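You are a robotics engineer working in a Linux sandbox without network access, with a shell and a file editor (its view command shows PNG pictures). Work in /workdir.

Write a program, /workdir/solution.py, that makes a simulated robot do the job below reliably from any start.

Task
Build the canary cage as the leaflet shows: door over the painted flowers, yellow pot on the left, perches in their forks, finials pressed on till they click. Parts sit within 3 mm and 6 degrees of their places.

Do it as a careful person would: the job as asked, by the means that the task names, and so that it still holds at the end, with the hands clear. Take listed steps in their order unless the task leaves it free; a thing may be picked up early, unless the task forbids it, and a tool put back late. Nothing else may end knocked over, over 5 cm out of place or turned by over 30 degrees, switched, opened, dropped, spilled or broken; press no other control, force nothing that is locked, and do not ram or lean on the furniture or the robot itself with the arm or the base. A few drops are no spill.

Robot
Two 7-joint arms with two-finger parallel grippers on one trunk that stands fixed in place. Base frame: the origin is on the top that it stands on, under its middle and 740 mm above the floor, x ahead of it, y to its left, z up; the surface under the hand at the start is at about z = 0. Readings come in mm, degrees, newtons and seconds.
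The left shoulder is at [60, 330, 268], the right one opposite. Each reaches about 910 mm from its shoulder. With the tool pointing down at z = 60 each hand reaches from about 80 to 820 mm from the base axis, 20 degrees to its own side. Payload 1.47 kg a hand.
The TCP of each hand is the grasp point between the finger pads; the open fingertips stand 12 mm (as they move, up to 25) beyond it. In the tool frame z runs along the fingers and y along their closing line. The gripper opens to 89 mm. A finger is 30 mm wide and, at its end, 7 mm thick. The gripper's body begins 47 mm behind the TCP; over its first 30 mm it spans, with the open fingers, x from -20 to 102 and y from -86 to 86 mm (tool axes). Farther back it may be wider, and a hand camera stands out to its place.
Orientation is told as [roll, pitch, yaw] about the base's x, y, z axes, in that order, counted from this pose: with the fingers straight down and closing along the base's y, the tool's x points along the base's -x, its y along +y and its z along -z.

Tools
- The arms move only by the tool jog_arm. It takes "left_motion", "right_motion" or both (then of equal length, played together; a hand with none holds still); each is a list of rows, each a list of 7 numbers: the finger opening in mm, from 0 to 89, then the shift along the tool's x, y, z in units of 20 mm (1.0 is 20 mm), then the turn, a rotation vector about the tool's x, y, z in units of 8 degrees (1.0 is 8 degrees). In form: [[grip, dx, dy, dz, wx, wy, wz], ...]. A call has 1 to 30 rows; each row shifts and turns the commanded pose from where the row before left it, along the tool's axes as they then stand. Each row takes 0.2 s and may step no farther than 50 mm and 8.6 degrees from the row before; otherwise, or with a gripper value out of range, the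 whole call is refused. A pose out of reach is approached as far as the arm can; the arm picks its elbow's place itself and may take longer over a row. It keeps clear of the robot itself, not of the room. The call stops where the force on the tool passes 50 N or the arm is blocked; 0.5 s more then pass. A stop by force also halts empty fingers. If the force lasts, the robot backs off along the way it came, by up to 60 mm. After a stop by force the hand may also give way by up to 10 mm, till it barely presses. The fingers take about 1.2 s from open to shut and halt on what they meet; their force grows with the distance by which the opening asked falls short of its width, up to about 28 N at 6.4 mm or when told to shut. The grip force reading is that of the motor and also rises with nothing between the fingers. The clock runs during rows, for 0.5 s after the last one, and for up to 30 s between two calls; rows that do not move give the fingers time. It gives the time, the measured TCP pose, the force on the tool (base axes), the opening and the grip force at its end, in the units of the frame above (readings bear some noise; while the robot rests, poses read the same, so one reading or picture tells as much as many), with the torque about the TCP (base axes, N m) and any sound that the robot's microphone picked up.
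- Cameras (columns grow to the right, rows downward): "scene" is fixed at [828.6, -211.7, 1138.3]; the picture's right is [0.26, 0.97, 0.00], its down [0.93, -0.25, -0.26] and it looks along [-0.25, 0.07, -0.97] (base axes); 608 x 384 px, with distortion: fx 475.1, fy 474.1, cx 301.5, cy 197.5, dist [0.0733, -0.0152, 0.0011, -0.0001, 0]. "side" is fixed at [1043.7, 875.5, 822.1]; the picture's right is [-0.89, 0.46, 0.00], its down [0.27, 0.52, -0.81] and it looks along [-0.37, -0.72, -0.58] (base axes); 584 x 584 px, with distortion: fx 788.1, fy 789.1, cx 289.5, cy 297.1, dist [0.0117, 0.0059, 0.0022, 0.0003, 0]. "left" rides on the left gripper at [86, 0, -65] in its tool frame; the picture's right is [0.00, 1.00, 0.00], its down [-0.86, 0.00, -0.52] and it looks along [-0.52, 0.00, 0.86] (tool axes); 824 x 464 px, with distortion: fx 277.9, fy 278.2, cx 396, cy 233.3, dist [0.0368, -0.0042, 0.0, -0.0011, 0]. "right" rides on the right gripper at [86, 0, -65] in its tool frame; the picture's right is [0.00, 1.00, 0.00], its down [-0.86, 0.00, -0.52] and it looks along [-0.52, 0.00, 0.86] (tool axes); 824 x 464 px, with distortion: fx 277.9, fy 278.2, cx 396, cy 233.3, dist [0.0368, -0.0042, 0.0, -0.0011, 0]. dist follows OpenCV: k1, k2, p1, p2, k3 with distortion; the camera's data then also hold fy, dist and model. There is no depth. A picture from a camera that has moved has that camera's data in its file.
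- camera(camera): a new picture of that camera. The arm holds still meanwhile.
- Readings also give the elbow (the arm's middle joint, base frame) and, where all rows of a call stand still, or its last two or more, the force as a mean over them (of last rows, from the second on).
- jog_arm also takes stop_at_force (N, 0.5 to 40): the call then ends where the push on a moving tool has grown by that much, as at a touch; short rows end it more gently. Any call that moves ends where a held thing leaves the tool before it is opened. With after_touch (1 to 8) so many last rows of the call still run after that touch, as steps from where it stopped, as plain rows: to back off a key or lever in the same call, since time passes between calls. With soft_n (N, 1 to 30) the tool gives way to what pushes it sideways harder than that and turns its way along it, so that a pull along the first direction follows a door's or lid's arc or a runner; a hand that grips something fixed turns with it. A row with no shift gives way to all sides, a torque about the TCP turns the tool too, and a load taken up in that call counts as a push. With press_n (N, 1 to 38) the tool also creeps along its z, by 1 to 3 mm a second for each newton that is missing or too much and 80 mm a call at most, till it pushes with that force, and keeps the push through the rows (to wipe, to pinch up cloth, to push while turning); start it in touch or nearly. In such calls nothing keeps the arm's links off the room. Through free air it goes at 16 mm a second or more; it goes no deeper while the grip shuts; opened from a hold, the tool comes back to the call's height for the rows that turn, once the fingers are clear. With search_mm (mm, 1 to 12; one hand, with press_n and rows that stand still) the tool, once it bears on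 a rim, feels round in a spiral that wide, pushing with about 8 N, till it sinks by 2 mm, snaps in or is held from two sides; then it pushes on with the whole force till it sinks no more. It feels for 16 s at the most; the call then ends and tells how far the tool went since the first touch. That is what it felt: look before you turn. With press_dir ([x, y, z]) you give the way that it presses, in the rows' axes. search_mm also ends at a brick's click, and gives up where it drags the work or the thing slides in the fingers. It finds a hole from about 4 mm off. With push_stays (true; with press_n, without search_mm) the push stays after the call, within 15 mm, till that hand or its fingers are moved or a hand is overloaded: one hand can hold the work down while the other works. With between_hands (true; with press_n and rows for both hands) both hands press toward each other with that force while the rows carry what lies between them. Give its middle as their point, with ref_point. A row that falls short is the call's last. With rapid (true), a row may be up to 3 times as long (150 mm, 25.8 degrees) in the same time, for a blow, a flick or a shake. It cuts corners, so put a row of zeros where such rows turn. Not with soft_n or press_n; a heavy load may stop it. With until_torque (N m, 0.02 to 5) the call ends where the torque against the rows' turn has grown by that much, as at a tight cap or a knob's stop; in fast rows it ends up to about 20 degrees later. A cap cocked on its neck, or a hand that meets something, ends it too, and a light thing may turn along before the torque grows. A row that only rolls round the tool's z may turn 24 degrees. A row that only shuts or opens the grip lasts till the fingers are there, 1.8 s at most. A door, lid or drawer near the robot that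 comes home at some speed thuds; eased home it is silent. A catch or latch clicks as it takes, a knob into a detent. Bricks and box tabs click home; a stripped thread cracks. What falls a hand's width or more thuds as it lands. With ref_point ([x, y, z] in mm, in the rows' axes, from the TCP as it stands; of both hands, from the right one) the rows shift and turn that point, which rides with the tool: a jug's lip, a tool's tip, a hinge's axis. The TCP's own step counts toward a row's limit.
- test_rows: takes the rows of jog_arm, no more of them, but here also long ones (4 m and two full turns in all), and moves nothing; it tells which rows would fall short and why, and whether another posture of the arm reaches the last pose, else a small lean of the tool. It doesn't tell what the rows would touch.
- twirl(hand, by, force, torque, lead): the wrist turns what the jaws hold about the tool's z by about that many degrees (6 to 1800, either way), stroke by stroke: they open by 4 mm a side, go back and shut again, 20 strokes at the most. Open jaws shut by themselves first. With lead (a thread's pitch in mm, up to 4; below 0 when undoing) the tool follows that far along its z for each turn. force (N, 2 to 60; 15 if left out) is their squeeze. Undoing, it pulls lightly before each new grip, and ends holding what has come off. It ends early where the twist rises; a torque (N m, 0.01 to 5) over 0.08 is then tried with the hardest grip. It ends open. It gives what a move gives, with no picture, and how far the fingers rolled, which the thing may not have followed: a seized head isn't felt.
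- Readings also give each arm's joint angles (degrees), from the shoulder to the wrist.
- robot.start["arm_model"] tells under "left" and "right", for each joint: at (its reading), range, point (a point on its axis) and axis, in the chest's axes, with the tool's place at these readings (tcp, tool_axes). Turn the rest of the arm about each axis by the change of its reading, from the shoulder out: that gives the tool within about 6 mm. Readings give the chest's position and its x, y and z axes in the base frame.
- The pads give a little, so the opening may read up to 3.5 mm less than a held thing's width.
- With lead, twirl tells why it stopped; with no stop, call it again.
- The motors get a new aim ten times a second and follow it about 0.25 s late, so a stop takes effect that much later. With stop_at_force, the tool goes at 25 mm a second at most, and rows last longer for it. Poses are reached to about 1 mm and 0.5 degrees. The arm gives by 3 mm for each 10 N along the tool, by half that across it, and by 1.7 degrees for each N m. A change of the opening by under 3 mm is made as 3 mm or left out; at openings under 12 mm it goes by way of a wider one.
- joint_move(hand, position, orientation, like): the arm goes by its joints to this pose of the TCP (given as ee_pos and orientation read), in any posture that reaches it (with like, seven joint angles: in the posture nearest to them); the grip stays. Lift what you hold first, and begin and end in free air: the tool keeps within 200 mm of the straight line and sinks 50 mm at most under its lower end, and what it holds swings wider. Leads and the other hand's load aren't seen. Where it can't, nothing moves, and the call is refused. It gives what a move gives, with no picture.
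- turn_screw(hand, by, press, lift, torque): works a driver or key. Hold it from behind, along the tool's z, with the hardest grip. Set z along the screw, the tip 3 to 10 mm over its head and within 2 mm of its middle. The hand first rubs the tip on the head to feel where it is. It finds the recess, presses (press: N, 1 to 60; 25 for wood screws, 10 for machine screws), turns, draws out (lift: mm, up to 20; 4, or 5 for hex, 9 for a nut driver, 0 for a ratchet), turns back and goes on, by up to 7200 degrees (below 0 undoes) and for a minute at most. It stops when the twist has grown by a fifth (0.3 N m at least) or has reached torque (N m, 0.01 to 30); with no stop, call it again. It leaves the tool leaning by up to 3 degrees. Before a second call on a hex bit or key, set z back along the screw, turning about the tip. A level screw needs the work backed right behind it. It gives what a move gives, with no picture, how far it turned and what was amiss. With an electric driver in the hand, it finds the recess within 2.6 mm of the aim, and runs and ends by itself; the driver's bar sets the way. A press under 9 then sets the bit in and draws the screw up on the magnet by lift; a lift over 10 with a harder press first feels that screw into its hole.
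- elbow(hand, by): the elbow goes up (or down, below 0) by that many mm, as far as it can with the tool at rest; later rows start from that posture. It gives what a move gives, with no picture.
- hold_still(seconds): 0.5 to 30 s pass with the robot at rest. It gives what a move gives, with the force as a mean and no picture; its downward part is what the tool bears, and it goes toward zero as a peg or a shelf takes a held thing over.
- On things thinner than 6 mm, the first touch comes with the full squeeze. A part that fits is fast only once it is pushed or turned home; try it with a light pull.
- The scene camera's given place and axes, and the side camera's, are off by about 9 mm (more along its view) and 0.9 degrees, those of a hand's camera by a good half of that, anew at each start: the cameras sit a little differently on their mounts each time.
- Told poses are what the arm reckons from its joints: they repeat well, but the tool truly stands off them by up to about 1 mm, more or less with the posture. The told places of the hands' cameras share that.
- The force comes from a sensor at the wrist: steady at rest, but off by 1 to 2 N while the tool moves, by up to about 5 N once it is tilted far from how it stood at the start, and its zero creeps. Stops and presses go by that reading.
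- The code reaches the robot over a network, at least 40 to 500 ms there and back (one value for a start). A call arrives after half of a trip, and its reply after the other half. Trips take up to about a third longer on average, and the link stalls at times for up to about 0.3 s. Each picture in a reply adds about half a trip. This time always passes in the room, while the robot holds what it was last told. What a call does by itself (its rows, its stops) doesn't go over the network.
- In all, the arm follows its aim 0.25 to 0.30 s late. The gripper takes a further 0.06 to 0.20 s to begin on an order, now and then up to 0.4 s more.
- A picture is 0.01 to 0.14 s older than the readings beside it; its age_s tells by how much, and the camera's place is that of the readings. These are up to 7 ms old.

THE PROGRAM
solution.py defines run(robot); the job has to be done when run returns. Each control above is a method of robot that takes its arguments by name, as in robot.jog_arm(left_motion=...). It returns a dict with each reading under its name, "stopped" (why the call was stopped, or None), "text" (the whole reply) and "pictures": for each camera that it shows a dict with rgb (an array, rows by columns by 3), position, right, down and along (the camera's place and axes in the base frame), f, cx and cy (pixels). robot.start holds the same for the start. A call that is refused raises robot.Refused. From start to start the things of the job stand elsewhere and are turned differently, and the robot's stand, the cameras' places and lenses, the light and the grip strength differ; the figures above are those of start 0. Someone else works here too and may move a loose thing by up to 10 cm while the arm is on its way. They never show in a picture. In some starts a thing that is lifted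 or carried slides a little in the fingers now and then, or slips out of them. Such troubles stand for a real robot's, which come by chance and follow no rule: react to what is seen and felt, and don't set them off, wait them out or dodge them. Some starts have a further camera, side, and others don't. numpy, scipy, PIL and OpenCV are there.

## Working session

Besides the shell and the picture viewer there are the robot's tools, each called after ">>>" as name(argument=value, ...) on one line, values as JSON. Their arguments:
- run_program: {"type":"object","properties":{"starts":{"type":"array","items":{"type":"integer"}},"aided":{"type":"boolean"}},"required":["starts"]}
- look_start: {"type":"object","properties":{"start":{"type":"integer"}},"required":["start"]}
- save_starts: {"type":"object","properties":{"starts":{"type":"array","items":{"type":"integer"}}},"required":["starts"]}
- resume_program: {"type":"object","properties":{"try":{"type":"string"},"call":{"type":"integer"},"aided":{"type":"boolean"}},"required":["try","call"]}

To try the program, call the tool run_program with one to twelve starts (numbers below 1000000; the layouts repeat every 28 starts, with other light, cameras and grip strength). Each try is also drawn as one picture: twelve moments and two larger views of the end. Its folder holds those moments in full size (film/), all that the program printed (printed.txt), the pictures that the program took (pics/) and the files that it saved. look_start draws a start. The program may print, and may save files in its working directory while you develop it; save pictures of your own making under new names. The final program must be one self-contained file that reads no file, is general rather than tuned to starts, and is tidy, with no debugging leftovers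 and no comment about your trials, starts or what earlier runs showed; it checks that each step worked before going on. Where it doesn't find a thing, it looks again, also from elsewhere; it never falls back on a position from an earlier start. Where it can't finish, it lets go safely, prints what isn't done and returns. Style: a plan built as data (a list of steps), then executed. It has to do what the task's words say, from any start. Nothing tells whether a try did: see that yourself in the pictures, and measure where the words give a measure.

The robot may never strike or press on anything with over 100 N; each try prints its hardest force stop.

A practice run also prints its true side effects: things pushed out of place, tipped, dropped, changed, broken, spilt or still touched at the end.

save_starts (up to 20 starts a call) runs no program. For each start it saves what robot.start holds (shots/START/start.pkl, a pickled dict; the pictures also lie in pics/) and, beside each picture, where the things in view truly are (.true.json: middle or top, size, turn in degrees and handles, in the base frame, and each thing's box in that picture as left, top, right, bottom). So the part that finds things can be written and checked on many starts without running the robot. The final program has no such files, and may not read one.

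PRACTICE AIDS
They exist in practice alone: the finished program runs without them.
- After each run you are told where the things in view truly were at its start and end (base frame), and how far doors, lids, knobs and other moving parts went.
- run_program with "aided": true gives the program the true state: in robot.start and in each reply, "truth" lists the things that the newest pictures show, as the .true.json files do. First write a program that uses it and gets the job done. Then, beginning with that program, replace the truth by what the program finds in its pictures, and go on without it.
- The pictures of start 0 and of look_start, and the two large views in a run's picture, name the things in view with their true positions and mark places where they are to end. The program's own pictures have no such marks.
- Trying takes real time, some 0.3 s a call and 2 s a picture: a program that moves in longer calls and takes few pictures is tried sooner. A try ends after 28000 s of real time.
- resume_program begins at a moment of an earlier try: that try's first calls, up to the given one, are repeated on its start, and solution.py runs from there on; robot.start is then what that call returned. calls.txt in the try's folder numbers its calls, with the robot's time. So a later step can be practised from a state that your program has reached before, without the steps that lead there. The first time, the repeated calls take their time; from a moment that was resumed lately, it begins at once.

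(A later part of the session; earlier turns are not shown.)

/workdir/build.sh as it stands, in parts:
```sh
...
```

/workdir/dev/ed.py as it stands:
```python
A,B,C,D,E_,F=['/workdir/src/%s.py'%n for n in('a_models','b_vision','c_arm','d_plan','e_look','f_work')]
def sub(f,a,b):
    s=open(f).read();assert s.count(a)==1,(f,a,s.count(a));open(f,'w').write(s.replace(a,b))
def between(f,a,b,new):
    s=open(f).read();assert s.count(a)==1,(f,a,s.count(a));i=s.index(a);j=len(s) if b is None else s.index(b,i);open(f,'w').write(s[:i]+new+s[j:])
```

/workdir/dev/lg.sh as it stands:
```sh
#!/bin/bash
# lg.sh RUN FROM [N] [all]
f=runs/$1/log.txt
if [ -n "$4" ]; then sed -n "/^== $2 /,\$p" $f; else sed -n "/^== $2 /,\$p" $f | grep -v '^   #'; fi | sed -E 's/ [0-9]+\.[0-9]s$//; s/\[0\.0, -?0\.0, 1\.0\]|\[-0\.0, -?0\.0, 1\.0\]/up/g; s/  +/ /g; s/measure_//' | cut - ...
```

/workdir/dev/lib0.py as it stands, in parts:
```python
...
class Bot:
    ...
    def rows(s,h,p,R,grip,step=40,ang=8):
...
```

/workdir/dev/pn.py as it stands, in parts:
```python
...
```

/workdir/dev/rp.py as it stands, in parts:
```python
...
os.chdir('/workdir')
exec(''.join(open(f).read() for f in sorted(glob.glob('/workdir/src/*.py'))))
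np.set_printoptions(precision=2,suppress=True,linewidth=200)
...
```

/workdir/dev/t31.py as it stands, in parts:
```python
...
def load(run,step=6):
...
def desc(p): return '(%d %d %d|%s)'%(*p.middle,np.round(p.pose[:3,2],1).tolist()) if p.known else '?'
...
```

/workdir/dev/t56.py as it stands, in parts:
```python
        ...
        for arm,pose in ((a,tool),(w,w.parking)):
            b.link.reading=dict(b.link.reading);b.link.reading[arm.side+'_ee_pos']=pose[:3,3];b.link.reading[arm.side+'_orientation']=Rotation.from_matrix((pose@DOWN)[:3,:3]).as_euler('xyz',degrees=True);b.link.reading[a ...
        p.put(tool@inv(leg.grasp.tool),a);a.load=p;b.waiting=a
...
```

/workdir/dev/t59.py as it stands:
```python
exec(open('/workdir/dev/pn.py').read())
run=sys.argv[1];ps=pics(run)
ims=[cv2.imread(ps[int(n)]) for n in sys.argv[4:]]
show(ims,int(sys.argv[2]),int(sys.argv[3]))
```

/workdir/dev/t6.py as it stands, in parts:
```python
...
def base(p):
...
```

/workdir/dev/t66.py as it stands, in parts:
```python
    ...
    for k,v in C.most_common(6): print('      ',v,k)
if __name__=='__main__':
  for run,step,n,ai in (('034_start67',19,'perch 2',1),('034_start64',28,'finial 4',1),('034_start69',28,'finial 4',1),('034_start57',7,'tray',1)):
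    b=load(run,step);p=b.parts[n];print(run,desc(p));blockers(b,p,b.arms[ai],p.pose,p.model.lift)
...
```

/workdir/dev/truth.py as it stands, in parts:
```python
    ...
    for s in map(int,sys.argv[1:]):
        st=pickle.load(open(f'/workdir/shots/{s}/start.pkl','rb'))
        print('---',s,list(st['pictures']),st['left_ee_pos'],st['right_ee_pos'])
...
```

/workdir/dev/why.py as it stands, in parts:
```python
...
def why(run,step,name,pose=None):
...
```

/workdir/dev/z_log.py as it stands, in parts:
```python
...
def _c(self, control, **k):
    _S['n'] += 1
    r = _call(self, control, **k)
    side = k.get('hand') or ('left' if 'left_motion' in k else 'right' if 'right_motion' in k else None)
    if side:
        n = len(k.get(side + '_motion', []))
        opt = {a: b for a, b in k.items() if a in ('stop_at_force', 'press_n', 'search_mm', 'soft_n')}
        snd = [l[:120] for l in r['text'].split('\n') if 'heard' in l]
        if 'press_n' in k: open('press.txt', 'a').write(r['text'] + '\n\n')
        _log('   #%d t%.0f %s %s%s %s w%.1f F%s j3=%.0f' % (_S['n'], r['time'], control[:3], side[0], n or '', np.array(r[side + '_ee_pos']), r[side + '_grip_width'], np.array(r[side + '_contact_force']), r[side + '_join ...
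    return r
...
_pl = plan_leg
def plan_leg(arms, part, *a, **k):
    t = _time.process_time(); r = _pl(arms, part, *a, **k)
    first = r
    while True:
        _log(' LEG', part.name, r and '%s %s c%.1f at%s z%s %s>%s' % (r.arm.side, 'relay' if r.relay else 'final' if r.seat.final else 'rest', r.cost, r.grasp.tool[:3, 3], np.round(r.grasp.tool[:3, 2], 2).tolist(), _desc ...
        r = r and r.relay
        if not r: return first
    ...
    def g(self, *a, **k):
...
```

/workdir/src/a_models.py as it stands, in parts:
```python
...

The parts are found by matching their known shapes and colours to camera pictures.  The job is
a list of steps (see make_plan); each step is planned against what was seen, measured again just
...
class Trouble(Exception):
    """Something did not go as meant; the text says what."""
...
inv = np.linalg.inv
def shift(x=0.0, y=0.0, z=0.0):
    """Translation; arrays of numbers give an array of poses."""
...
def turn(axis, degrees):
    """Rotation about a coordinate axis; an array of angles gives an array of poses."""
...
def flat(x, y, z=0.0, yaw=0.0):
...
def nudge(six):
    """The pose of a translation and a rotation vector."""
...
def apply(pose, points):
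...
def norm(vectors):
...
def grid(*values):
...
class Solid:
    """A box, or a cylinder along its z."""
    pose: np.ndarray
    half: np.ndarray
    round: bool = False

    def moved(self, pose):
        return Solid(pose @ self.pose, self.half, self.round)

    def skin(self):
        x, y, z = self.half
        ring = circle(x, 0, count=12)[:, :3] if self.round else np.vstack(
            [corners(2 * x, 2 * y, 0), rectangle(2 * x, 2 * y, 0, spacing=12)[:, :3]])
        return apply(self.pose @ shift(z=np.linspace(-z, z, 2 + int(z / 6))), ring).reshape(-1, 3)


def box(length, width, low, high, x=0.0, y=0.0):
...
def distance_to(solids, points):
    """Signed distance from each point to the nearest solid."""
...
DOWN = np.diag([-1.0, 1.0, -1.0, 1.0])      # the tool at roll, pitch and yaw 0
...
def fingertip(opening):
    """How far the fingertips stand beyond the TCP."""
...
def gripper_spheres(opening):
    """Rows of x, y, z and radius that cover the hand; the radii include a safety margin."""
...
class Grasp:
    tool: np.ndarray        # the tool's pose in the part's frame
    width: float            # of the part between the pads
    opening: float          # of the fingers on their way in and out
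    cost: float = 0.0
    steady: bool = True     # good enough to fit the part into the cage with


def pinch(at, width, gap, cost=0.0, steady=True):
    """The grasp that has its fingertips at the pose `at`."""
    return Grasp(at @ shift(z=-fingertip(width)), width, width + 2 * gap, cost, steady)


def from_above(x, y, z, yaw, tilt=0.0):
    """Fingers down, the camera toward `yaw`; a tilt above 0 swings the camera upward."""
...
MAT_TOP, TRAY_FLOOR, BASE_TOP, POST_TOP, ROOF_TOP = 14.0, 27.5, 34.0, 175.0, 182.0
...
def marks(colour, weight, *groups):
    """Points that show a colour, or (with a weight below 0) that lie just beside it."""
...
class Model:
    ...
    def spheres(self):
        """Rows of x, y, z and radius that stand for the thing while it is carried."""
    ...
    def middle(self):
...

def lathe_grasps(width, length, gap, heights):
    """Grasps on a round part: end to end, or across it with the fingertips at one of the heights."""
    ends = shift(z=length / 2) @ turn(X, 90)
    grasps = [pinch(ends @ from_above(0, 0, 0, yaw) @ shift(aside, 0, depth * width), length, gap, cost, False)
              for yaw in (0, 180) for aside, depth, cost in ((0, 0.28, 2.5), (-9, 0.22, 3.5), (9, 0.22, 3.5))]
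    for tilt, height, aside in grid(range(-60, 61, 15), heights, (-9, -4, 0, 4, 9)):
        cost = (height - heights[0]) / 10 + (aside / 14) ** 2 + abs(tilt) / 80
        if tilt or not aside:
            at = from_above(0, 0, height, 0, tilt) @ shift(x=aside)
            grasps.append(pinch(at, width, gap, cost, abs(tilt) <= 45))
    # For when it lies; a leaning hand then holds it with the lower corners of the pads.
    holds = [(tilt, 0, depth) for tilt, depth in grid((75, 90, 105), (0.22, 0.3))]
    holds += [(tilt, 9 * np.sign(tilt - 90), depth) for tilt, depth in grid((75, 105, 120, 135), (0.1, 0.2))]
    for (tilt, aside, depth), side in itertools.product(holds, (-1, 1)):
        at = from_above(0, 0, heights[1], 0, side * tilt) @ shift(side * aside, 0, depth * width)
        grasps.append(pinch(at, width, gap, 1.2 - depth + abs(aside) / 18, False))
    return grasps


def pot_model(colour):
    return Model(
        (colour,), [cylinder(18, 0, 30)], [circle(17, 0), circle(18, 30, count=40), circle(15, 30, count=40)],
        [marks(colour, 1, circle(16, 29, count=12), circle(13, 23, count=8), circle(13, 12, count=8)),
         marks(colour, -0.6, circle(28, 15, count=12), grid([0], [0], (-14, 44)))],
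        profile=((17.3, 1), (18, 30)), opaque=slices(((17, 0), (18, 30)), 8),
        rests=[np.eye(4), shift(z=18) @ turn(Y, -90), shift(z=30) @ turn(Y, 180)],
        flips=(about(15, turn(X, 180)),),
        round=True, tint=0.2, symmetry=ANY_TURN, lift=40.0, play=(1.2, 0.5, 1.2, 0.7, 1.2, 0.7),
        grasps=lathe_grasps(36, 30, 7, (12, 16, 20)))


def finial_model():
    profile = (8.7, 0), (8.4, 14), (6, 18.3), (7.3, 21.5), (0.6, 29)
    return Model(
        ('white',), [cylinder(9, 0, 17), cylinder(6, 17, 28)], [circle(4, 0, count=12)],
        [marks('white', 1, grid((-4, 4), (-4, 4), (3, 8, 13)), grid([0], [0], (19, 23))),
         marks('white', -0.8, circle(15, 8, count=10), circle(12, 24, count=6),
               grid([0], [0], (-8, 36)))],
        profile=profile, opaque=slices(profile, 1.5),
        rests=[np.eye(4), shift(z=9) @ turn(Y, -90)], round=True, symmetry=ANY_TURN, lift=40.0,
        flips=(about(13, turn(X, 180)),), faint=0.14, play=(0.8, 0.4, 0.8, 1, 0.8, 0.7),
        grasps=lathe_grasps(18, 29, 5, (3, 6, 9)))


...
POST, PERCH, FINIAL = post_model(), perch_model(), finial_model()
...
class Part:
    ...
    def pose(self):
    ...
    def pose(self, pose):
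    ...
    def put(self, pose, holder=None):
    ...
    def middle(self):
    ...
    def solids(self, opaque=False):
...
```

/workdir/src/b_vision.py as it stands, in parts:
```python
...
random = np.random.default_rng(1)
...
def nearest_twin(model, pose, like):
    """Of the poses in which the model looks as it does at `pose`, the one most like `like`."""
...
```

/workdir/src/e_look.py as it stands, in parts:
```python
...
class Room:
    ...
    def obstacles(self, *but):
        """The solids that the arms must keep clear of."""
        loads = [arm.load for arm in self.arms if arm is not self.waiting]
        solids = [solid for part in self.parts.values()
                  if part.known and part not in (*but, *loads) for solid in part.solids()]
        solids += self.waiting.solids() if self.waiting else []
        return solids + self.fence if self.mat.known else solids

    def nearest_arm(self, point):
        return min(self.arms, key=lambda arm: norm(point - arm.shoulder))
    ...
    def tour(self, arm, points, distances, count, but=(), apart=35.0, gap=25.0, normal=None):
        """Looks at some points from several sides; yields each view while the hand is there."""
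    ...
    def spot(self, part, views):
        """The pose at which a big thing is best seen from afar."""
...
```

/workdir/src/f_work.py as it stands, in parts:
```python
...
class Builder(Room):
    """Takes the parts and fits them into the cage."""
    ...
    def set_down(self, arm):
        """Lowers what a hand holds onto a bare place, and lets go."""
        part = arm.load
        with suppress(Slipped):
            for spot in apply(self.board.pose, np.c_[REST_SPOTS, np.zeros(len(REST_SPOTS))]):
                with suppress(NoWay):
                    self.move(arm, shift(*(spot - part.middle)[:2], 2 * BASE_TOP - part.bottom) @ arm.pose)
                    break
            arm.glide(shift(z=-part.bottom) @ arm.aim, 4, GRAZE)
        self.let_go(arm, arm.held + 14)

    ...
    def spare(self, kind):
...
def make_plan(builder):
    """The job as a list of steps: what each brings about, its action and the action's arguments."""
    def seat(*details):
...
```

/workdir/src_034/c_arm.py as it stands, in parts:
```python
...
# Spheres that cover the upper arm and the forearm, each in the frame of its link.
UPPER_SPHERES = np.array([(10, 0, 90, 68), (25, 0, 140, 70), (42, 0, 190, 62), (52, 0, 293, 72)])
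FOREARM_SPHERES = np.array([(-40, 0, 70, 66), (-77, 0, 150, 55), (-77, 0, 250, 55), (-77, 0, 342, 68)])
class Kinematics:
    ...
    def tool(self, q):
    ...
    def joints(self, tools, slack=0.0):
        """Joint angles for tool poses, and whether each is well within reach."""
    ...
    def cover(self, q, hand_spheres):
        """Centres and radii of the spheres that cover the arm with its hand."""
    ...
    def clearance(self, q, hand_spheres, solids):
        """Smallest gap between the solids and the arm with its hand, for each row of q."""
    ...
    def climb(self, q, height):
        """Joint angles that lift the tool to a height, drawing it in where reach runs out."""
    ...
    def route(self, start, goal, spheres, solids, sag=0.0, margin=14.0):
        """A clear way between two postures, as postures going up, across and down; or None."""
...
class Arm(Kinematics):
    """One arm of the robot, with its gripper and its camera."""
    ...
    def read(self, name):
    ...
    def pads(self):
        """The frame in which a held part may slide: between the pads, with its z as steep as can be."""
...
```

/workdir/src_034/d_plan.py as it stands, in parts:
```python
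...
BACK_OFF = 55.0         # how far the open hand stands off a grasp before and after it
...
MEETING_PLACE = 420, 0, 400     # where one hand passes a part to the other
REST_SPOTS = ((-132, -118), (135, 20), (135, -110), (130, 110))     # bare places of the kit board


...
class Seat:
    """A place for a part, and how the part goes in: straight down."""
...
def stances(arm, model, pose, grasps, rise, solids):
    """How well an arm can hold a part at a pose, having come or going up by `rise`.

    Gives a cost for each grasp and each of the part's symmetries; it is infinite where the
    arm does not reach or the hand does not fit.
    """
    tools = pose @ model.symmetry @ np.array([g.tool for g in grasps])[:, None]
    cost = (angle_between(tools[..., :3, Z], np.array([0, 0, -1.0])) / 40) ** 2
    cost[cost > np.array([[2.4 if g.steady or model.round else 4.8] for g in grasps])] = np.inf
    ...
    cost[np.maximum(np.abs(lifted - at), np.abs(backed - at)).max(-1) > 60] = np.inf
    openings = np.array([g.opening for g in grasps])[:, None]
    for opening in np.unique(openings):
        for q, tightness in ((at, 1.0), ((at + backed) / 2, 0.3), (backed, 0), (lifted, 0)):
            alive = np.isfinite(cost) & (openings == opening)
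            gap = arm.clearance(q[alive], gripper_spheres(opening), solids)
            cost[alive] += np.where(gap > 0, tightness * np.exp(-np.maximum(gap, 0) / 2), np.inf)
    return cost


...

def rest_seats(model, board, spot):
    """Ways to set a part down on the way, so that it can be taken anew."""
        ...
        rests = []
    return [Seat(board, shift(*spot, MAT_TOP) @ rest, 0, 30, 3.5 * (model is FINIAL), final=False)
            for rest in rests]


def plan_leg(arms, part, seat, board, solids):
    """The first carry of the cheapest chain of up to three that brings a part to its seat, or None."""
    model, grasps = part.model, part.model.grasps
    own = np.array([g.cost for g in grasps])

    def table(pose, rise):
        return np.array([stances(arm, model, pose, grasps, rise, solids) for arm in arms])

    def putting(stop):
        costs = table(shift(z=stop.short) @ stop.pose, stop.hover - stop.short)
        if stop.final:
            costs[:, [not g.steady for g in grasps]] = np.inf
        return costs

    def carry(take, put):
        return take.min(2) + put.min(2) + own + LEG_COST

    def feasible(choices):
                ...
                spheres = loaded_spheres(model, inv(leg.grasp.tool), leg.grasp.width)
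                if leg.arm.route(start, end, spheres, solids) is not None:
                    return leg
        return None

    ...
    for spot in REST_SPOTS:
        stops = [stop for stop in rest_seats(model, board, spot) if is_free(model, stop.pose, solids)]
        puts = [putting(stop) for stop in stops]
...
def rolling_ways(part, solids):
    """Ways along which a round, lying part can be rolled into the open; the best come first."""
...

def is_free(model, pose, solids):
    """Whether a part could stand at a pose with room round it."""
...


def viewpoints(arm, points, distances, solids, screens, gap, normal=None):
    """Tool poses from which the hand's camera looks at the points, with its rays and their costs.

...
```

```bash
cd /workdir; cat > /tmp/e1.py <<'E'
exec(open('/workdir/dev/ed.py').read())
sub(C,'[(10, 0, 90, 68), (25, 0, 140, 70), (42, 0, 190, 62)','[(4, 0, 90, 64), (19, 0, 140, 66), (38, 0, 190, 62)')
sub(D,'''REST_SPOTS = ((-132, -118), (135, 20), (135, -110), (130, 110))     # bare places of the kit board
''','''# Bare places on and beside the kit board, in its frame.
REST_SPOTS = ((-132, -118, MAT_TOP), (135, 20, MAT_TOP), (135, -110, MAT_TOP), (130, 110, MAT_TOP),
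              (-255, -150, 0), (-255, -50, 0))
''')
sub(D,'''    return [Seat(board, shift(*spot, MAT_TOP) @ rest, 0, 30, 3.5 * (model is FINIAL), final=False)
            for rest in rests]
''','''    seats = [Seat(board, shift(*spot) @ rest, 0, 30, 3.5 * (model is FINIAL), final=False) for rest in rests]
    return [seat for seat in seats if is_free(model, seat.pose, spot[Z], solids)]
''')
sub(D,'def rest_seats(model, board, spot):','def rest_seats(model, board, spot, solids):')
sub(D,"stops = [stop for stop in rest_seats(model, board, spot) if is_free(model, stop.pose, solids)]","stops = rest_seats(model, board, spot, solids)")
between(D,'def is_free','def viewpoints','''def is_free(model, pose, ground, solids):
    """Whether a part could stand at a pose with room round it, and clear of the robot's trunk."""
    points = apply(pose, model.spheres[:, :3])
    points[:, Z] = np.maximum(points[:, Z], ground + 9)
    beside = [s for s in solids if s.pose[Z, 3] + s.half[Z] > ground + 2]
    return norm(points[:, :2]).min() > 220 and np.all(distance_to(beside, points) > model.spheres[:, 3] + 6)


''')
sub(F,"for spot in apply(self.board.pose, np.c_[REST_SPOTS, np.zeros(len(REST_SPOTS))]):","for spot in apply(self.board.pose, np.array(REST_SPOTS)):")
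sub(D,'''                if leg.arm.route(start, end, spheres, solids) is not None:
                    return leg
''','''                if leg.arm.route(start, end, spheres, solids) is not None and approachable(leg, part, solids):
                    return leg
''')
sub(D,'''def plan_leg(''','''def approachable(leg, part, solids):
    """Whether the open hand has a clear way from where it parks to where it stands off its grasp."""
    start, end = leg.arm.joints(np.array([leg.arm.parking, leg.source @ leg.grasp.tool @ shift(z=-BACK_OFF)]))[0]
    return leg.arm.route(start, end, gripper_spheres(leg.grasp.opening), solids + part.solids()) is not None


def plan_leg(''')
E
python /tmp/e1.py; ./build.sh dev; cat > /tmp/t.py <<'E'
exec(open('/workdir/dev/why.py').read())
import time
def chain(run,step,name):
    b=load(run,step);p=b.parts[name];seat=make_plan(b)[step][2][1];print(run,desc(p))
    for k in range(4):
        t=time.time();leg=plan_leg(b.arms,p,seat,b.board,b.obstacles(p))
        if leg is None: print('   none %.1fs'%(time.time()-t));return
        print('  ',leg.arm.side,'%.1f'%leg.cost,(leg.source@leg.grasp.tool)[:3,2].round(2),leg.goal[:3,3].round(),leg.goal[:3,2].round(1),'%.1fs'%(time.time()-t));p.put(leg.goal)
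        if leg.seat.final: return
chain('034_start64',28,'finial 4');chain('034_start69',28,'finial 4');chain('034_start67',19,'perch 2')
E
python /tmp/t.py; W=200 dev/lg.sh 034_start70 26 30
```

```text
034_start64 (719 -657 9|[-1.0, -0.1, 0.0])
   right 7.6 [ 0.86  0.05 -0.51] [ 432. -287.  184.] [0. 0. 1.] 0.8s
034_start69 (766 -555 8|[0.4, -0.9, 0.0])
   none 0.8s
034_start67 (682 56 29|[-0.0, -1.0, 0.0])
   right 4.9 [ 0.34 -0.01 -0.94] [ 590. -126.  109.] [-1.  0.  0.] 0.2s
== 26 finial put on call 748 real 1923
 LEG finial 3 right rest c12.6 at[20.3 -0. 0.6] z[-0.97, 0.0, 0.26] (705.0 -590.7 23.0|123.0|[0.54, -0.84, 0.0])>(438.0 2.5 23.4|151.9|[-0.71, -0.71, -0.0])
 LEG finial 4 right rest c12.9 at[-20.3 0. 0.6] z[0.97, -0.0, 0.26] (719.4 -546.8 23.0|177.0|[1.0, -0.05, -0.0])>(438.0 2.5 23.4|-28.1|[-1.0, -0.0, -0.0])
 > locate
 fit inspect<g mat pics[754, 757] sup 0.80 n120 d[ 0.7 1.3 0. -0. 0. -0.1] -> (568.6 -472.0 0.0|-175.9|up) 0.1s 
 recognise finial pics[754, 757] r15 0.97/0.68/131(704.0 -589.8 23.1|122.6|[0.54, -0.84, 0.0]) 0.95/0.66/133(704.0 -590.0 23.0|123.0|[0.54, -0.84, 0.01]) 0.62/0.25/133(719.1 -607.5 23.2|137.2|[-0.73, 
 LEG finial 3 right rest c12.5 at[20.3 -0. 0.6] z[-0.97, 0.0, 0.26] (704.0 -589.8 23.1|122.6|[0.54, -0.84, 0.0])>(438.0 2.5 23.4|151.9|[-0.71, -0.71, -0.0])
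 > take
 fit look_again<seize finial pics[762] sup 0.63 n58 d[-0.6 -2.7 -0. 0. 0. -0.8] -> (703.6 -592.4 23.1|121.9|[0.53, -0.85, 0.0]) 0.1s 
 fit look_again<seize finial pics[766] sup 0.55 n58 d[-0.1 -0.7 -0.2 0. 0. -0.2] -> (703.5 -593.1 22.9|-134.3|[0.53, -0.85, -0.0]) 0.1s 
 fit look_again<seize finial pics[771] sup 0.49 n57 d[ 0.7 -0.6 -0.2 0.2 0.1 1.6] -> (703.8 -594.0 22.7|-57.0|[0.55, -0.84, -0.0]) 0.1s 
 > put
 > aim
 fit load1<seen finial pics[782] sup 0.53 n34 d[ 0.4 0. 1. -0. 0.5 0. ] -> (438.7 3.1 53.1|-146.0|[-0.71, -0.71, -0.01]) 0.1s 
 fit load2<seen finial pics[782] sup 0.48 n35 d[-0.3 0.1 1.4 -0. 0.8 0.1] -> (438.3 2.7 52.8|-143.3|[-0.71, -0.71, -0.02]) 0.1s 
 fit load8<seen finial pics[782] sup 0.35 n39 d[-4.3 -0.3 3.8 0.7 -0.6 -0.5] -> (435.0 -0.0 50.3|-6.1|[-0.7, -0.71, 0.01]) 0.1s 
 < aim True
 > lower
 < lower True
 > locate
 fit inspect<g mat pics[790, 793] sup 0.60 n85 d[ 1.8 1. -0.2 0.1 -0. 0.2] -> (570.4 -471.0 -0.2|-175.8|up) 0.1s 
 recognise finial pics[790, 793] r15 1.03/0.69/145(439.5 4.7 23.3|126.4|[-0.7, -0.71, 0.0]) 0.66/0.35/65(433.7 0.7 13.5|-0.0|up) 0.66/0.28/143(425.0 -11.3 23.2|155.5|[0.71, 0.71, 0.0])
 LEG finial 3 left final c7.4 at[-24. 0. 17.3] z[0.71, -0.0, -0.71] (439.5 4.7 23.3|-53.6|[-0.7, -0.71, 0.0])>(621.7 -70.3 183.5|-103.5|up)
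 > take
 !! NoWay the left arm has no clear way
 > recover
 > locate
 fit inspect<g mat pics[803, 807] sup 0.57 n29 d[ 0. -0.7 0.1 0. -0. -0.3] -> (570.5 -471.7 0.1|-176.1|up) 0.1s 
 recognise finial pics[803, 807] r15 1.03/0.71/145(439.9 4.7 23.6|-154.4|[-0.7, -0.71, -0.01]) 1.00/0.68/145(439.9 4.7 23.6|-156.2|[-0.7, -0.71, -0.01]) 0.78/0.44/145(440.5 4.0 23.1|-135.5|[-0.71, -0.
 LEG finial 3 left final c7.5 at[-24. 0. 17.3] z[0.71, -0.0, -0.71] (439.9 4.7 23.6|25.6|[-0.7, -0.71, -0.01])>(621.7 -70.3 183.5|-103.5|up)
```

```bash
cd /workdir; cat > dev/dry.py <<'E'
# kinematic dry run of the whole plan from a recorded survey, with jitter: python dev/dry.py SEED RUN..
import sys,os,pickle,time,glob
exec(''.join(open(f).read() for f in sorted(glob.glob('/workdir/src/*.py'))))
np.set_printoptions(precision=1,suppress=True,linewidth=200)
V=os.environ.get('V')
class Fake:
    class Refused(Exception):pass
    def __init__(s,st):
        s.start=st;s.r={k:v for k,v in st.items() if k!='pictures'};s.r['text']='heard: snap';s.r['stopped']=None;s.want=None;s.n=0
    def pose(s,side):
        p=shift(*s.r[side+'_ee_pos']);p[:3,:3]=Rotation.from_euler('xyz',s.r[side+'_orientation'],degrees=True).as_matrix();return p@DOWN
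    def set(s,side,p):
        s.r[side+'_ee_pos']=p[:3,3].copy();s.r[side+'_orientation']=Rotation.from_matrix((p@DOWN)[:3,:3]).as_euler('xyz',degrees=True)
    def jog_arm(s,left_motion=None,right_motion=None,**k):
        s.n+=1
        for side,rows in(('left',left_motion),('right',right_motion)):
            if rows is None: continue
            p=s.pose(side)
            for r in rows:
                assert norm(np.array(r[1:4]))*20<=50 and norm(np.array(r[4:]))*8<=8.6,r
                p=p@nudge(np.array(r[1:])*(20,20,20,8,8,8));s.r[side+'_grip_width']=max(r[0],s.want.get(side,0))
            s.set(side,p)
        return s.r
    def joint_move(s,hand,position,orientation,like):
        s.n+=1;s.r[hand+'_ee_pos']=position;s.r[hand+'_orientation']=orientation;return s.r
    def hold_still(s,seconds): s.n+=1;return s.r
Arm.look=lambda s:'view'
class Dry(Builder):
    def look_again(s,arm,part,hold): return part.pose@hold
    def measure_load(s,*a):pass
    def measure_cage(s,v):return True
    def look_across(s,arm,watcher,by_cage):
        part=arm.load
        for v in s.tour(watcher,apply(part.pose,part.model.marks[0][2]),(270,330,400),3,[part],20,35,part.pose[:3,Y]): return
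        s.note('noacross')
    def sits_right(s,part,seat,views): part.put(nearest_twin(part.model,seat.pose,part.pose),s.base);return True
    def recognise(s,part,views,*a,**k):
        if not views: s.note('noview');return False
        return True
    def measure(s,top,*a):
        class Fd: support=1;pose=top.pose;count=200
        return Fd
    def check_racks(s,*a):pass
    def find_again(s,top):pass
    def survey(s,*a):pass
    def seize(s,part,leg):
        w=s.link.robot.want;g=leg.arm.grip
        def grip(o):
            w[leg.arm.side]=leg.grasp.width if o<leg.grasp.width else 0;g(o)
        w[leg.arm.side]=0;leg.arm.grip=grip
        s.note(leg.arm.side[0]+('%.0f'%leg.cost if leg.cost>7 else ''),False)
        try:Builder.seize(s,part,leg)
        finally: del leg.arm.grip
    def let_go(s,arm,o): s.link.robot.want[arm.side]=0;Builder.let_go(s,arm,o)
    def roll_out(s,p): s.note('roll');Builder.roll_out(s,p)
    def note(s,t,loud=True): s.out.append(t);s.loud|=loud
_ti=Trouble.__init__
def _t(self,*a):
    _ti(self,*a);f=sys._getframe(1);ch=[]
    while f and len(ch)<5: ch.append(f.f_code.co_name);f=f.f_back
    if 'tour' not in ch and 'press' not in ch: B.note('!'+'<'.join(ch[:4]))
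Trouble.__init__=_t
def dry(run,seed,first=6,step=None,edit=None):
    global B
    s=int(run.split('start')[1])%28;rng=np.random.default_rng(seed)
    B=b=Dry(Fake(pickle.load(open(f'/workdir/shots/{s}/start.pkl','rb'))));st=pickle.load(open(f'/workdir/runs/{run}/st/{first}.pkl','rb'))
    b.link.robot.want={};b.link.reading=b.link.robot.r
    for n,(h,l,more) in st['parts'].items(): b.parts[n].holder,b.parts[n].local=b.parts.get(h),l
    for n,p in b.parts.items():
        if seed and p.known and p.holder is None:
            k=3 if n=='leaflet' else 1.5;m=shift(*p.middle);p.pose=flat(*rng.normal(0,k,2))@m@turn(Z,rng.normal(0,.3 if p.model.size>100 else 3))@inv(m)@p.pose
    for a in b.arms: b.link.robot.set(a.side,a.parking);a.aim=a.pose
    if edit: edit(b)
    out='';t0=time.time()
    for i,(text,act,args) in list(enumerate(make_plan(b)))[first:step]:
        b.out,b.loud=[],False
        try: act(*args)
        except Trouble as e:
            out+=f' {i}:FAIL[{" ".join(b.out[:5])}]'
            if act!=b.fit_part: continue
            for a in b.arms: a.load=None
            min(b.spare(args[0]),key=lambda p:p.middle[2]).put(args[1].pose,b.base);continue
        if b.loud or len(b.out)>1: out+=f' {i}:'+','.join(b.out)
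    print(run,'L%d'%s,seed,out,'%dcalls %.0fs'%(b.link.robot.n,time.time()-t0),flush=True)
    return b
def layouts():
    L={}
    for f in sorted(glob.glob('/workdir/runs/*/st/6.pkl')):
        run=f.split('/')[-3]
        if run[:3] in('024','025','026','028','034') or run[:3]>'036': L[int(run.split('start')[1])%28]=run
    return [L[k] for k in sorted(L)]
if __name__=='__main__' and sys.argv[0].endswith('dry.py'):
    runs=sys.argv[2:] or layouts()
    if runs[0] in('even','odd'): runs=layouts()[runs[0]=='odd'::2]
    for run in runs: dry(run,int(sys.argv[1]))
E
python dev/dry.py 0 034_start70 034_start67
```

```text
034_start70 L14 0  26:FAIL[r13 r12 r12 r12 r12] 28:r11,r7 666calls 134s
034_start67 L11 0  24:r12,l8 26:r11,r7 28:r12,r7 554calls 79s
```

```bash
cd /workdir; cat > /tmp/t.py <<'E'
exec(open('/workdir/dev/why.py').read())
b=load('034_start70',26);p=b.parts['finial 3'];seat=make_plan(b)[26][2][1]
p.put(flat(439.5,4.7,23.3,np.degrees(np.arctan2(-.71,-.7)))@turn(Y,90))
S=b.obstacles(p);A=b.arms[0];m=p.model
print(seat.pose[:3,3],desc(b.base),desc(b.board))
here=stances(A,m,p.pose,m.grasps,m.lift,S);home=stances(A,m,shift(z=5)@seat.pose,m.grasps,20,S)
tot=here.min(1)+home.min(1)+[g.cost if g.steady else np.inf for g in m.grasps]
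named=[(n,q.solids()) for n,q in b.parts.items() if q.known and q is not p]+[('fence',b.fence)]
for g in np.argsort(tot)[:3]:
    gr=m.grasps[g];t=p.pose@m.symmetry[here[g].argmin()]@gr.tool@shift(z=-BACK_OFF);q=A.joints(t)[0];print(tot[g],t[:3,3],t[:3,2].round(2),t[:3,0].round(2),q)
    for qq in A.climb(q,300):
        P,R_=A.cover(qq,gripper_spheres(gr.opening));print('    ',A.tool(qq)[:3,3],[(n,int((distance_to(ss,P)-R_).argmin()),round(float((distance_to(ss,P)-R_).min()))) for n,ss in named if (distance_to(ss,P)-R_).min()<14])
E
python /tmp/t.py
```

```text
[621.68 -70.27 183.45] (541 -167 16|[-0.0, -0.0, 1.0]) (569 120 16|[-0.0, 0.0, 1.0])
4.419781817177305 [400.06 -35.3   86.2 ] [ 0.5   0.5  -0.71] [-0.5  -0.5  -0.71] [-63.9   28.38  -0.   109.27  45.79  68.59  43.08]
     [400.06 -35.3   86.2 ] [('roof', 50, 9), ('post 2', 46, 5), ('back panel', 46, 12)]
     [400.06 -35.3  116.2 ] [('roof', 49, 0), ('post 2', 46, 5), ('back panel', 46, 12)]
     [400.06 -35.3  146.2 ] [('roof', 46, -2), ('post 2', 46, 6), ('back panel', 46, 14)]
     [400.06 -35.3  176.2 ] [('roof', 48, 8)]
     [400.06 -35.3  206.2 ] []
     [400.06 -35.3  236.2 ] []
     [400.06 -35.3  266.2 ] []
     [400.06 -35.3  296.2 ] []
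     [400.06 -35.3  300.  ] []
4.519847867946454 [397.95 -37.44  86.2 ] [ 0.5   0.5  -0.71] [-0.5  -0.5  -0.71] [-64.23  28.54  -0.   108.99  45.58  68.83  43.  ]
     [397.95 -37.44  86.2 ] [('roof', 50, 11), ('post 2', 46, 3), ('back panel', 46, 11)]
     [397.95 -37.44 116.2 ] [('roof', 49, 0), ('post 2', 46, 3), ('back panel', 46, 11)]
     [397.95 -37.44 146.2 ] [('roof', 46, -4), ('post 2', 46, 5), ('back panel', 46, 13)]
     [397.95 -37.44 176.2 ] [('roof', 48, 9)]
     [397.95 -37.44 206.2 ] []
     [397.95 -37.44 236.2 ] []
     [397.95 -37.44 266.2 ] []
     [397.95 -37.44 296.2 ] []
     [397.95 -37.44 300.  ] []
4.6734881677304365 [395.47 -39.96  82.67] [ 0.5   0.5  -0.71] [-0.5  -0.5  -0.71] [-64.59  29.13  -0.   108.66  45.45  68.82  42.61]
     [395.47 -39.96  82.67] [('post 2', 46, 2), ('back panel', 46, 11)]
     [395.47 -39.96 112.67] [('roof', 49, 2), ('post 2', 46, 2), ('back panel', 46, 11)]
     [395.47 -39.96 142.67] [('roof', 46, -5), ('post 2', 46, 2), ('back panel', 46, 11)]
     [395.47 -39.96 172.67] [('roof', 48, 7), ('post 2', 46, 13)]
     [395.47 -39.96 202.67] []
     [395.47 -39.96 232.67] []
     [395.47 -39.96 262.67] []
     [395.47 -39.96 292.67] []
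     [395.47 -39.96 300.  ] []
```

```bash
cd /workdir; cat > /tmp/e1.py <<'E'
exec(open('/workdir/dev/ed.py').read())
sub(E_,'''        solids += self.waiting.solids() if self.waiting else []
        return solids + self.fence''','''        solids += self.waiting.solids() if self.waiting else []
        if self.parts['roof'].holder is self.base:      # a hand under its eaves could not rise
            solids.append(box(244, 174, 0, POST_TOP).moved(self.base.pose))
        return solids + self.fence''')
E
python /tmp/e1.py; ./build.sh dev; cat >> dev/why.py <<'E'
def listing(b,p,a,top=40):
    m=p.model;c=stances(a,m,p.pose,m.grasps,m.lift,[])
    named=[(n,q.solids()) for n,q in b.parts.items() if q.known and q is not p]+[('fence',b.fence)];rows=[]
    for g,s in zip(*np.where(np.isfinite(c))):
        t=p.pose@m.symmetry[s]@m.grasps[g].tool
        q=a.joints(np.array([t,t@shift(z=-BACK_OFF),shift(z=m.lift)@t]))[0];k=[]
        for n,ss in named:
            P,R_=a.cover(q,gripper_spheres(m.grasps[g].opening));d=distance_to(ss,P)-R_
            if d.min()<0: i=np.unravel_index(d.argmin(),d.shape);k.append((n,int(i[0]),int(i[1]) if i[1]<8 else 'hand%d'%i[1],round(float(d.min()),1)))
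        rows.append((-min([x[3] for x in k],default=0),g,t[:3,2].round(2),t[:3,0].round(1),q[0,:4].round(),k))
    for r in sorted(rows,key=lambda r:r[0])[:top]: print('    ',*r[1:])
E
cat > /tmp/t.py <<'E'
exec(open('/workdir/dev/why.py').read())
b=load('034_start69',28);p=b.parts['finial 4'];print(desc(p),p.pose[:3,3],p.pose[:3,2],_d if 0 else b.mat.pose[:3,3],b.mat.pose[:2,0], apply(inv(b.mat.pose),np.array([p.pose[:3,3],p.pose[:3,3]+29*p.pose[:3,2]])))
listing(b,p,b.arms[1]);print(rolling_ways(p,b.obstacles(p)))
E
python /tmp/t.py; python dev/t59.py 034_start69 500 2 $(grep "recognise finial" runs/034_start69/log.txt | tail -1 | sed 's/.*pics\[\([0-9]*\), \([0-9]*\).*/\1 \2/')
```

```text
(766 -555 8|[0.4, -0.9, 0.0]) [ 760.08 -541.41    8.96] [ 0.44 -0.9   0.  ] [ 580.82 -438.42    0.17] [-1.    0.08] [[-186.53   89.14    8.78]
 [-201.24  114.13    8.8 ]]
     5 [ 0.63  0.31 -0.71] [0.6 0.3 0.7] [-24.  54.  -0.  79.] [('leaflet', 0, 1, -0.3), ('mat', 0, 'hand34', -4.5)]
     149 [ 0.22 -0.45 -0.87] [-0.4  0.8 -0.5] [-12.  55.  -0.  73.] [('leaflet', 0, 1, -4.5), ('mat', 0, 'hand40', -2.3)]
     150 [ 0.22 -0.45 -0.87] [ 0.4 -0.8  0.5] [-12.  55.  -0.  73.] [('leaflet', 0, 1, -4.5), ('mat', 0, 'hand12', -2.3)]
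     154 [ 0.31 -0.63 -0.71] [ 0.3 -0.6  0.7] [-10.  54.  -0.  79.] [('leaflet', 0, 1, -1.2), ('mat', 0, 'hand12', -4.6)]
     1 [ 0.45  0.22 -0.87] [-0.8 -0.4 -0.5] [-22.  56.  -0.  72.] [('leaflet', 0, 1, -5.0), ('mat', 0, 'hand18', -1.6)]
     5 [ 0.45  0.22 -0.87] [0.8 0.4 0.5] [-22.  56.  -0.  72.] [('leaflet', 0, 1, -5.0), ('mat', 0, 'hand34', -1.6)]
     151 [ 0.22 -0.45 -0.87] [-0.4  0.8 -0.5] [-12.  56.  -0.  73.] [('leaflet', 0, 1, -5.2), ('mat', 0, 'hand40', -3.9)]
     152 [ 0.22 -0.45 -0.87] [ 0.4 -0.8  0.5] [-12.  56.  -0.  73.] [('leaflet', 0, 1, -5.2), ('mat', 0, 'hand12', -3.9)]
     156 [ 0.31 -0.63 -0.71] [ 0.3 -0.6  0.7] [-10.  54.  -0.  79.] [('leaflet', 0, 1, -1.9), ('mat', 0, 'hand12', -5.8)]
     145 [ 0.34 -0.12 -0.93] [-0.4  0.9 -0.3] [-18.  53.  -0.  79.] [('mat', 0, 'hand40', -6.7)]
     146 [ 0.34 -0.12 -0.93] [ 0.4 -0.9  0.3] [-18.  53.  -0.  79.] [('mat', 0, 'hand12', -6.7)]
     5 [ 0.78  0.38 -0.5 ] [0.4 0.2 0.9] [-28.  56.  -0.  81.] [('leaflet', 0, 1, -2.2), ('mat', 0, 'hand34', -7.0), ('fence', 1, 'hand58', -10.4)]
     137 [ 0.11 -0.23 -0.97] [-0.4  0.9 -0.3] [-14.  61.  -0.  60.] [('leaflet', 0, 1, -17.5), ('mat', 0, 'hand33', -6.0)]
     138 [ 0.11 -0.23 -0.97] [ 0.4 -0.9  0.3] [-14.  61.  -0.  60.] [('leaflet', 0, 1, -17.5), ('mat', 0, 'hand8', -6.0)]
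     0 [ 0.23  0.11 -0.97] [-0.9 -0.4 -0.3] [-21.  62.  -0.  58.] [('leaflet', 0, 1, -19.6), ('mat', 0, 'hand18', -5.8)]
     3 [ 0.23  0.11 -0.97] [0.9 0.4 0.3] [-21.  62.  -0.  58.] [('leaflet', 0, 1, -19.6), ('mat', 0, 'hand34', -5.8)]
     145 [ 0.11 -0.23 -0.97] [-0.4  0.9 -0.3] [-14.  62.  -0.  57.] [('leaflet', 0, 1, -20.4), ('mat', 0, 'hand33', -1.9)]
     146 [ 0.11 -0.23 -0.97] [ 0.4 -0.9  0.3] [-14.  62.  -0.  57.] [('leaflet', 0, 1, -20.4), ('mat', 0, 'hand8', -1.9)]
     147 [ 0.11 -0.23 -0.97] [-0.4  0.9 -0.3] [-14.  62.  -0.  57.] [('leaflet', 0, 1, -21.1), ('mat', 0, 'hand40', -2.6)]
     148 [ 0.11 -0.23 -0.97] [ 0.4 -0.9  0.3] [-14.  62.  -0.  57.] [('leaflet', 0, 1, -21.1), ('mat', 0, 'hand12', -2.6)]
     1 [ 0.23  0.11 -0.97] [-0.9 -0.4 -0.3] [-20.  64.  -0.  55.] [('leaflet', 0, 1, -23.6)]
     5 [ 0.23  0.11 -0.97] [0.9 0.4 0.3] [-20.  64.  -0.  55.] [('leaflet', 0, 1, -23.6)]
[array([17.95,  8.81, -0.  ]), array([31.42, 15.42, -0.  ]), array([53.86, 26.43, -0.  ])]
```

View /workdir/v/a.png

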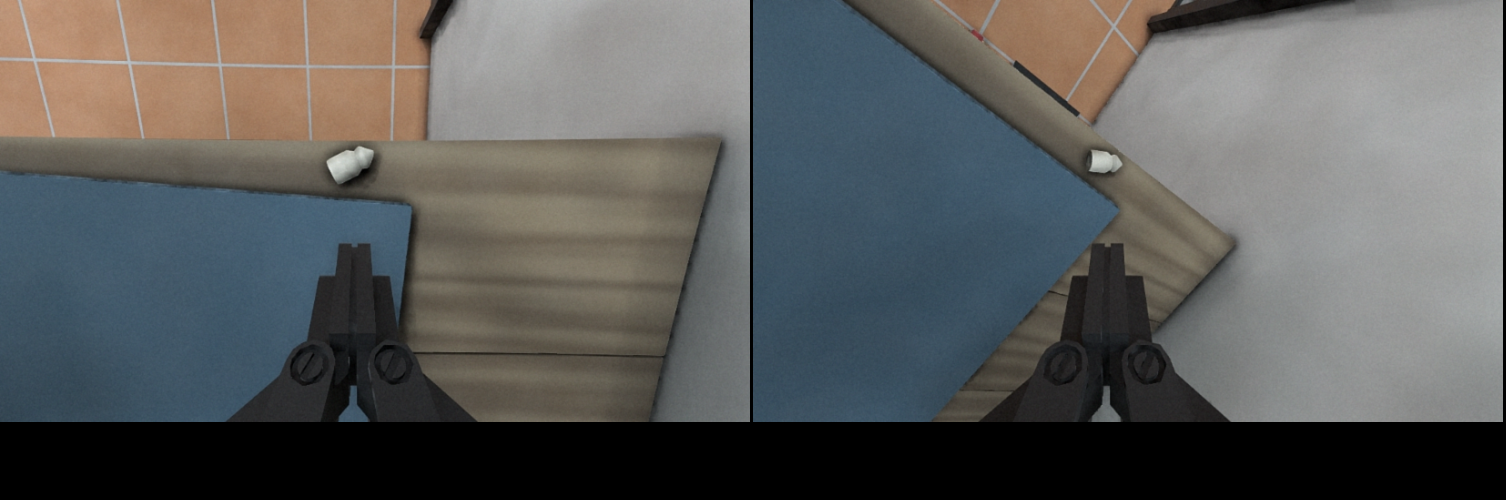

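```bash
cd /workdir; cat > /tmp/e1.py <<'E'
exec(open('/workdir/dev/ed.py').read())
between(A,'def lathe_grasps','def pot_model','''def lathe_grasps(width, length, gap, heights):
    """Grasps on a round part: end to end, or across it with the fingertips at one of the heights."""
    ends = shift(z=length / 2) @ turn(X, 90)
    grasps = [pinch(ends @ from_above(0, 0, -0.28 * width, yaw), length, gap, 2.5, False) for yaw in (0, 180)]
    for tilt, height, aside in grid(range(-60, 61, 15), heights, (-9, -4, 0, 4, 9)):
        cost = (height - heights[0]) / 10 + (aside / 14) ** 2 + abs(tilt) / 80
        if tilt or not aside:
            at = from_above(0, 0, height, 0, tilt) @ shift(x=aside)
            grasps.append(pinch(at, width, gap, cost, abs(tilt) <= 45))
    for tilt, depth in grid((-120, -105, -90, -75, 75, 90, 105, 120), (0.22 * width, 0.3 * width)):
        at = from_above(0, 0, heights[1], 0, tilt) @ shift(z=depth)
        grasps.append(pinch(at, width, gap, 1.2 - depth / width, False))
    return grasps


def corner_grasps(width, length, heights):
    """Scanter grasps on a round part, for tight places: barely open, with any part of the pads."""
    axes = [(from_above(0, 0, height, 0, tilt), width, 0) for tilt, height in grid(range(-135, 136, 15), heights)]
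    axes += [(shift(z=length / 2) @ turn(X, 90) @ from_above(0, 0, 0, yaw), length, 1) for yaw in (0, 180)]
    return [pinch(turn(Z, roll) @ at @ shift(aside, 0, depth + deeper), span, 3, 3 + abs(aside) / 12 - depth / 4, False)
            for at, span, deeper in axes for roll, aside, depth in grid((0, 7.5), range(-12, 13, 6), (2.2, 4.5))]


''')
sub(A,"        grasps=lathe_grasps(36, 30, 7, (12, 16, 20)))","        grasps=lathe_grasps(36, 30, 7, (12, 16, 20)), makeshifts=corner_grasps(36, 30, (10, 20)))")
sub(A,"        grasps=lathe_grasps(18, 29, 5, (3, 6, 9)))","        grasps=lathe_grasps(18, 29, 5, (3, 6, 9)), makeshifts=corner_grasps(18, 29, (5, 11)))")
sub(A,"    round: bool = False\n    sheet","    makeshifts: list = field(default_factory=list)      # grasps for where none of those fits\n    round: bool = False\n    sheet")
sub(D,'''def plan_leg(arms, part, seat, board, solids):
    """The first carry of the cheapest chain of up to three that brings a part to its seat, or None."""
    model, grasps = part.model, part.model.grasps
''','''def plan_leg(arms, part, seat, board, solids):
    """The first carry of a chain that brings a part to its seat, or None."""
    model = part.model
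    leg = cheapest_leg(arms, part, model.grasps, seat, board, solids)
    if leg is None and model.makeshifts:
        costs = np.min([stances(arm, model, part.pose, model.makeshifts, model.lift, solids) for arm in arms], (0, 2))
        best = [model.makeshifts[i] for i in np.argsort(costs + [g.cost for g in model.makeshifts])[:16]]
        leg = cheapest_leg(arms, part, model.grasps + best, seat, board, solids)
    return leg


def cheapest_leg(arms, part, grasps, seat, board, solids):
    """The first carry of the cheapest chain of up to three, or None."""
    model = part.model
''')
E
python /tmp/e1.py; ./build.sh dev; cat >> dev/why.py <<'E'
import time
def chain(run,step,name):
    b=load(run,step);p=b.parts[name];seat=make_plan(b)[step][2][1];print(run,desc(p))
    for k in range(4):
        t=time.time();leg=plan_leg(b.arms,p,seat,b.board,b.obstacles(p))
        if leg is None: print('   none %.1fs'%(time.time()-t));return
        T=leg.source@leg.grasp.tool;q=leg.arm.joints(T)[0]
        print('  ',leg.arm.side,'%.1f'%leg.cost,'w',leg.grasp.width,leg.grasp.opening,T[:3,2].round(2),'gap',leg.arm.clearance(q[None],gripper_spheres(leg.grasp.opening),b.obstacles(p)),leg.goal[:3,3].round(),leg.goal[:3,2].round(1),'%.1fs'%(time.time()-t));p.put(leg.goal)
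        if leg.seat.final: return
E
cat > /tmp/t.py <<'E'
exec(open('/workdir/dev/why.py').read())
print(len(FINIAL.makeshifts))
chain('034_start64',28,'finial 4');chain('034_start69',28,'finial 4')
b=load('034_start69',28);p=b.parts['finial 4'];p.model.grasps=p.model.makeshifts;listing(b,p,b.arms[1],10)
E
python /tmp/t.py
```

```text
800
034_start64 (719 -657 9|[-1.0, -0.1, 0.0])
   right 7.6 w 18 28 [ 0.86  0.05 -0.51] gap [1.77] [ 432. -287.  184.] [0. 0. 1.] 0.9s
034_start69 (766 -555 8|[0.4, -0.9, 0.0])
   none 2.0s
     788 [ 0.63  0.31 -0.71] [0.6 0.3 0.7] [-24.  54.  -0.  78.] [('mat', 0, 'hand34', -0.9)]
     789 [ 0.63  0.31 -0.71] [0.6 0.3 0.7] [-24.  55.  -0.  78.] [('leaflet', 0, 1, -1.0), ('mat', 0, 'hand34', -0.7)]
     770 [ 0.55  0.27 -0.79] [-0.7 -0.3 -0.6] [-23.  55.  -0.  76.] [('leaflet', 0, 1, -1.6)]
     798 [ 0.55  0.27 -0.79] [0.7 0.3 0.6] [-23.  55.  -0.  76.] [('leaflet', 0, 1, -1.6)]
     799 [ 0.71  0.35 -0.61] [0.5 0.3 0.8] [-25.  55.  -0.  80.] [('leaflet', 0, 1, -0.9), ('mat', 0, 'hand34', -1.9)]
     798 [ 0.71  0.35 -0.61] [0.5 0.3 0.8] [-26.  55.  -0.  80.] [('mat', 0, 'hand34', -2.4)]
     748 [ 0.31 -0.63 -0.71] [ 0.3 -0.6  0.7] [-10.  54.  -0.  78.] [('leaflet', 0, 1, -2.6), ('mat', 0, 'hand12', -2.5)]
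     771 [ 0.55  0.27 -0.79] [-0.7 -0.3 -0.6] [-23.  55.  -0.  75.] [('leaflet', 0, 1, -2.6)]
     799 [ 0.55  0.27 -0.79] [0.7 0.3 0.6] [-23.  55.  -0.  75.] [('leaflet', 0, 1, -2.6)]
     728 [ 0.31 -0.63 -0.71] [ 0.3 -0.6  0.7] [-10.  54.  -0.  79.] [('leaflet', 0, 1, -1.1), ('mat', 0, 'hand12', -2.8)]
```

```bash
cd /workdir; cat > /tmp/e1.py <<'E'
exec(open('/workdir/dev/ed.py').read())
sub(A,'''    steady: bool = True     # good enough to fit the part into the cage with
''','''    steady: bool = True     # good enough to fit the part into the cage with
    leeway: float = 0.0     # how much of the safety margin round the arm it may use up
''')
sub(A,'''def pinch(at, width, gap, cost=0.0, steady=True):
    """The grasp that has its fingertips at the pose `at`."""
    return Grasp(at @ shift(z=-fingertip(width)), width, width + 2 * gap, cost, steady)''','''def pinch(at, width, gap, *details):
    """The grasp that has its fingertips at the pose `at`."""
    return Grasp(at @ shift(z=-fingertip(width)), width, width + 2 * gap, *details)''')
sub(A,'''    return [pinch(turn(Z, roll) @ at @ shift(aside, 0, depth + deeper), span, 3, 3 + abs(aside) / 12 - depth / 4, False)
            for at, span, deeper in axes for roll, aside, depth in grid((0, 7.5), range(-12, 13, 6), (2.2, 4.5))]
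''','''    return [pinch(turn(Z, roll) @ at @ shift(aside, 0, depth + deeper), span, 3,
                  3 + abs(aside) / 12 - depth / 4, False, 2.0)
            for at, span, deeper in axes
            for roll, aside, depth in grid((0, 7.5), range(-12, 13, 6), (2.2, 4.5))]
''')
sub(D,'''    openings = np.array([g.opening for g in grasps])[:, None]
''','''    openings, leeway = np.array([(g.opening, g.leeway) for g in grasps]).T[..., None] + 0 * cost.clip(0, 1)
''')
sub(D,"gap = arm.clearance(q[alive], gripper_spheres(opening), solids)\n","gap = arm.clearance(q[alive], gripper_spheres(opening), solids) + leeway[alive]\n")
sub(D,"np.array([(g.opening, g.leeway) for g in grasps]).T[..., None] + 0 * cost.clip(0, 1)","np.array([[(g.opening, g.leeway)] * cost.shape[1] for g in grasps]).transpose(2, 0, 1)")
E
python /tmp/e1.py; ./build.sh dev; python /tmp/t.py | head -8
```

```text
800
034_start64 (719 -657 9|[-1.0, -0.1, 0.0])
   right 7.6 w 18 28 [ 0.86  0.05 -0.51] gap [1.77] [ 432. -287.  184.] [0. 0. 1.] 0.9s
034_start69 (766 -555 8|[0.4, -0.9, 0.0])
   right 15.4 w 29 35 [ 0.63  0.31 -0.71] gap [-0.95] [445.  28.  24.] [-1. -0.  0.] 7.0s
   right 7.3 w 18 28 [ 0.71  0.   -0.71] gap [4.76] [ 460. -114.  184.] [0. 0. 1.] 1.2s
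     788 [ 0.63  0.31 -0.71] [0.6 0.3 0.7] [-24.  54.  -0.  78.] [('mat', 0, 'hand34', -0.9)]
     789 [ 0.63  0.31 -0.71] [0.6 0.3 0.7] [-24.  55.  -0.  78.] [('leaflet', 0, 1, -1.0), ('mat', 0, 'hand34', -0.7)]
```

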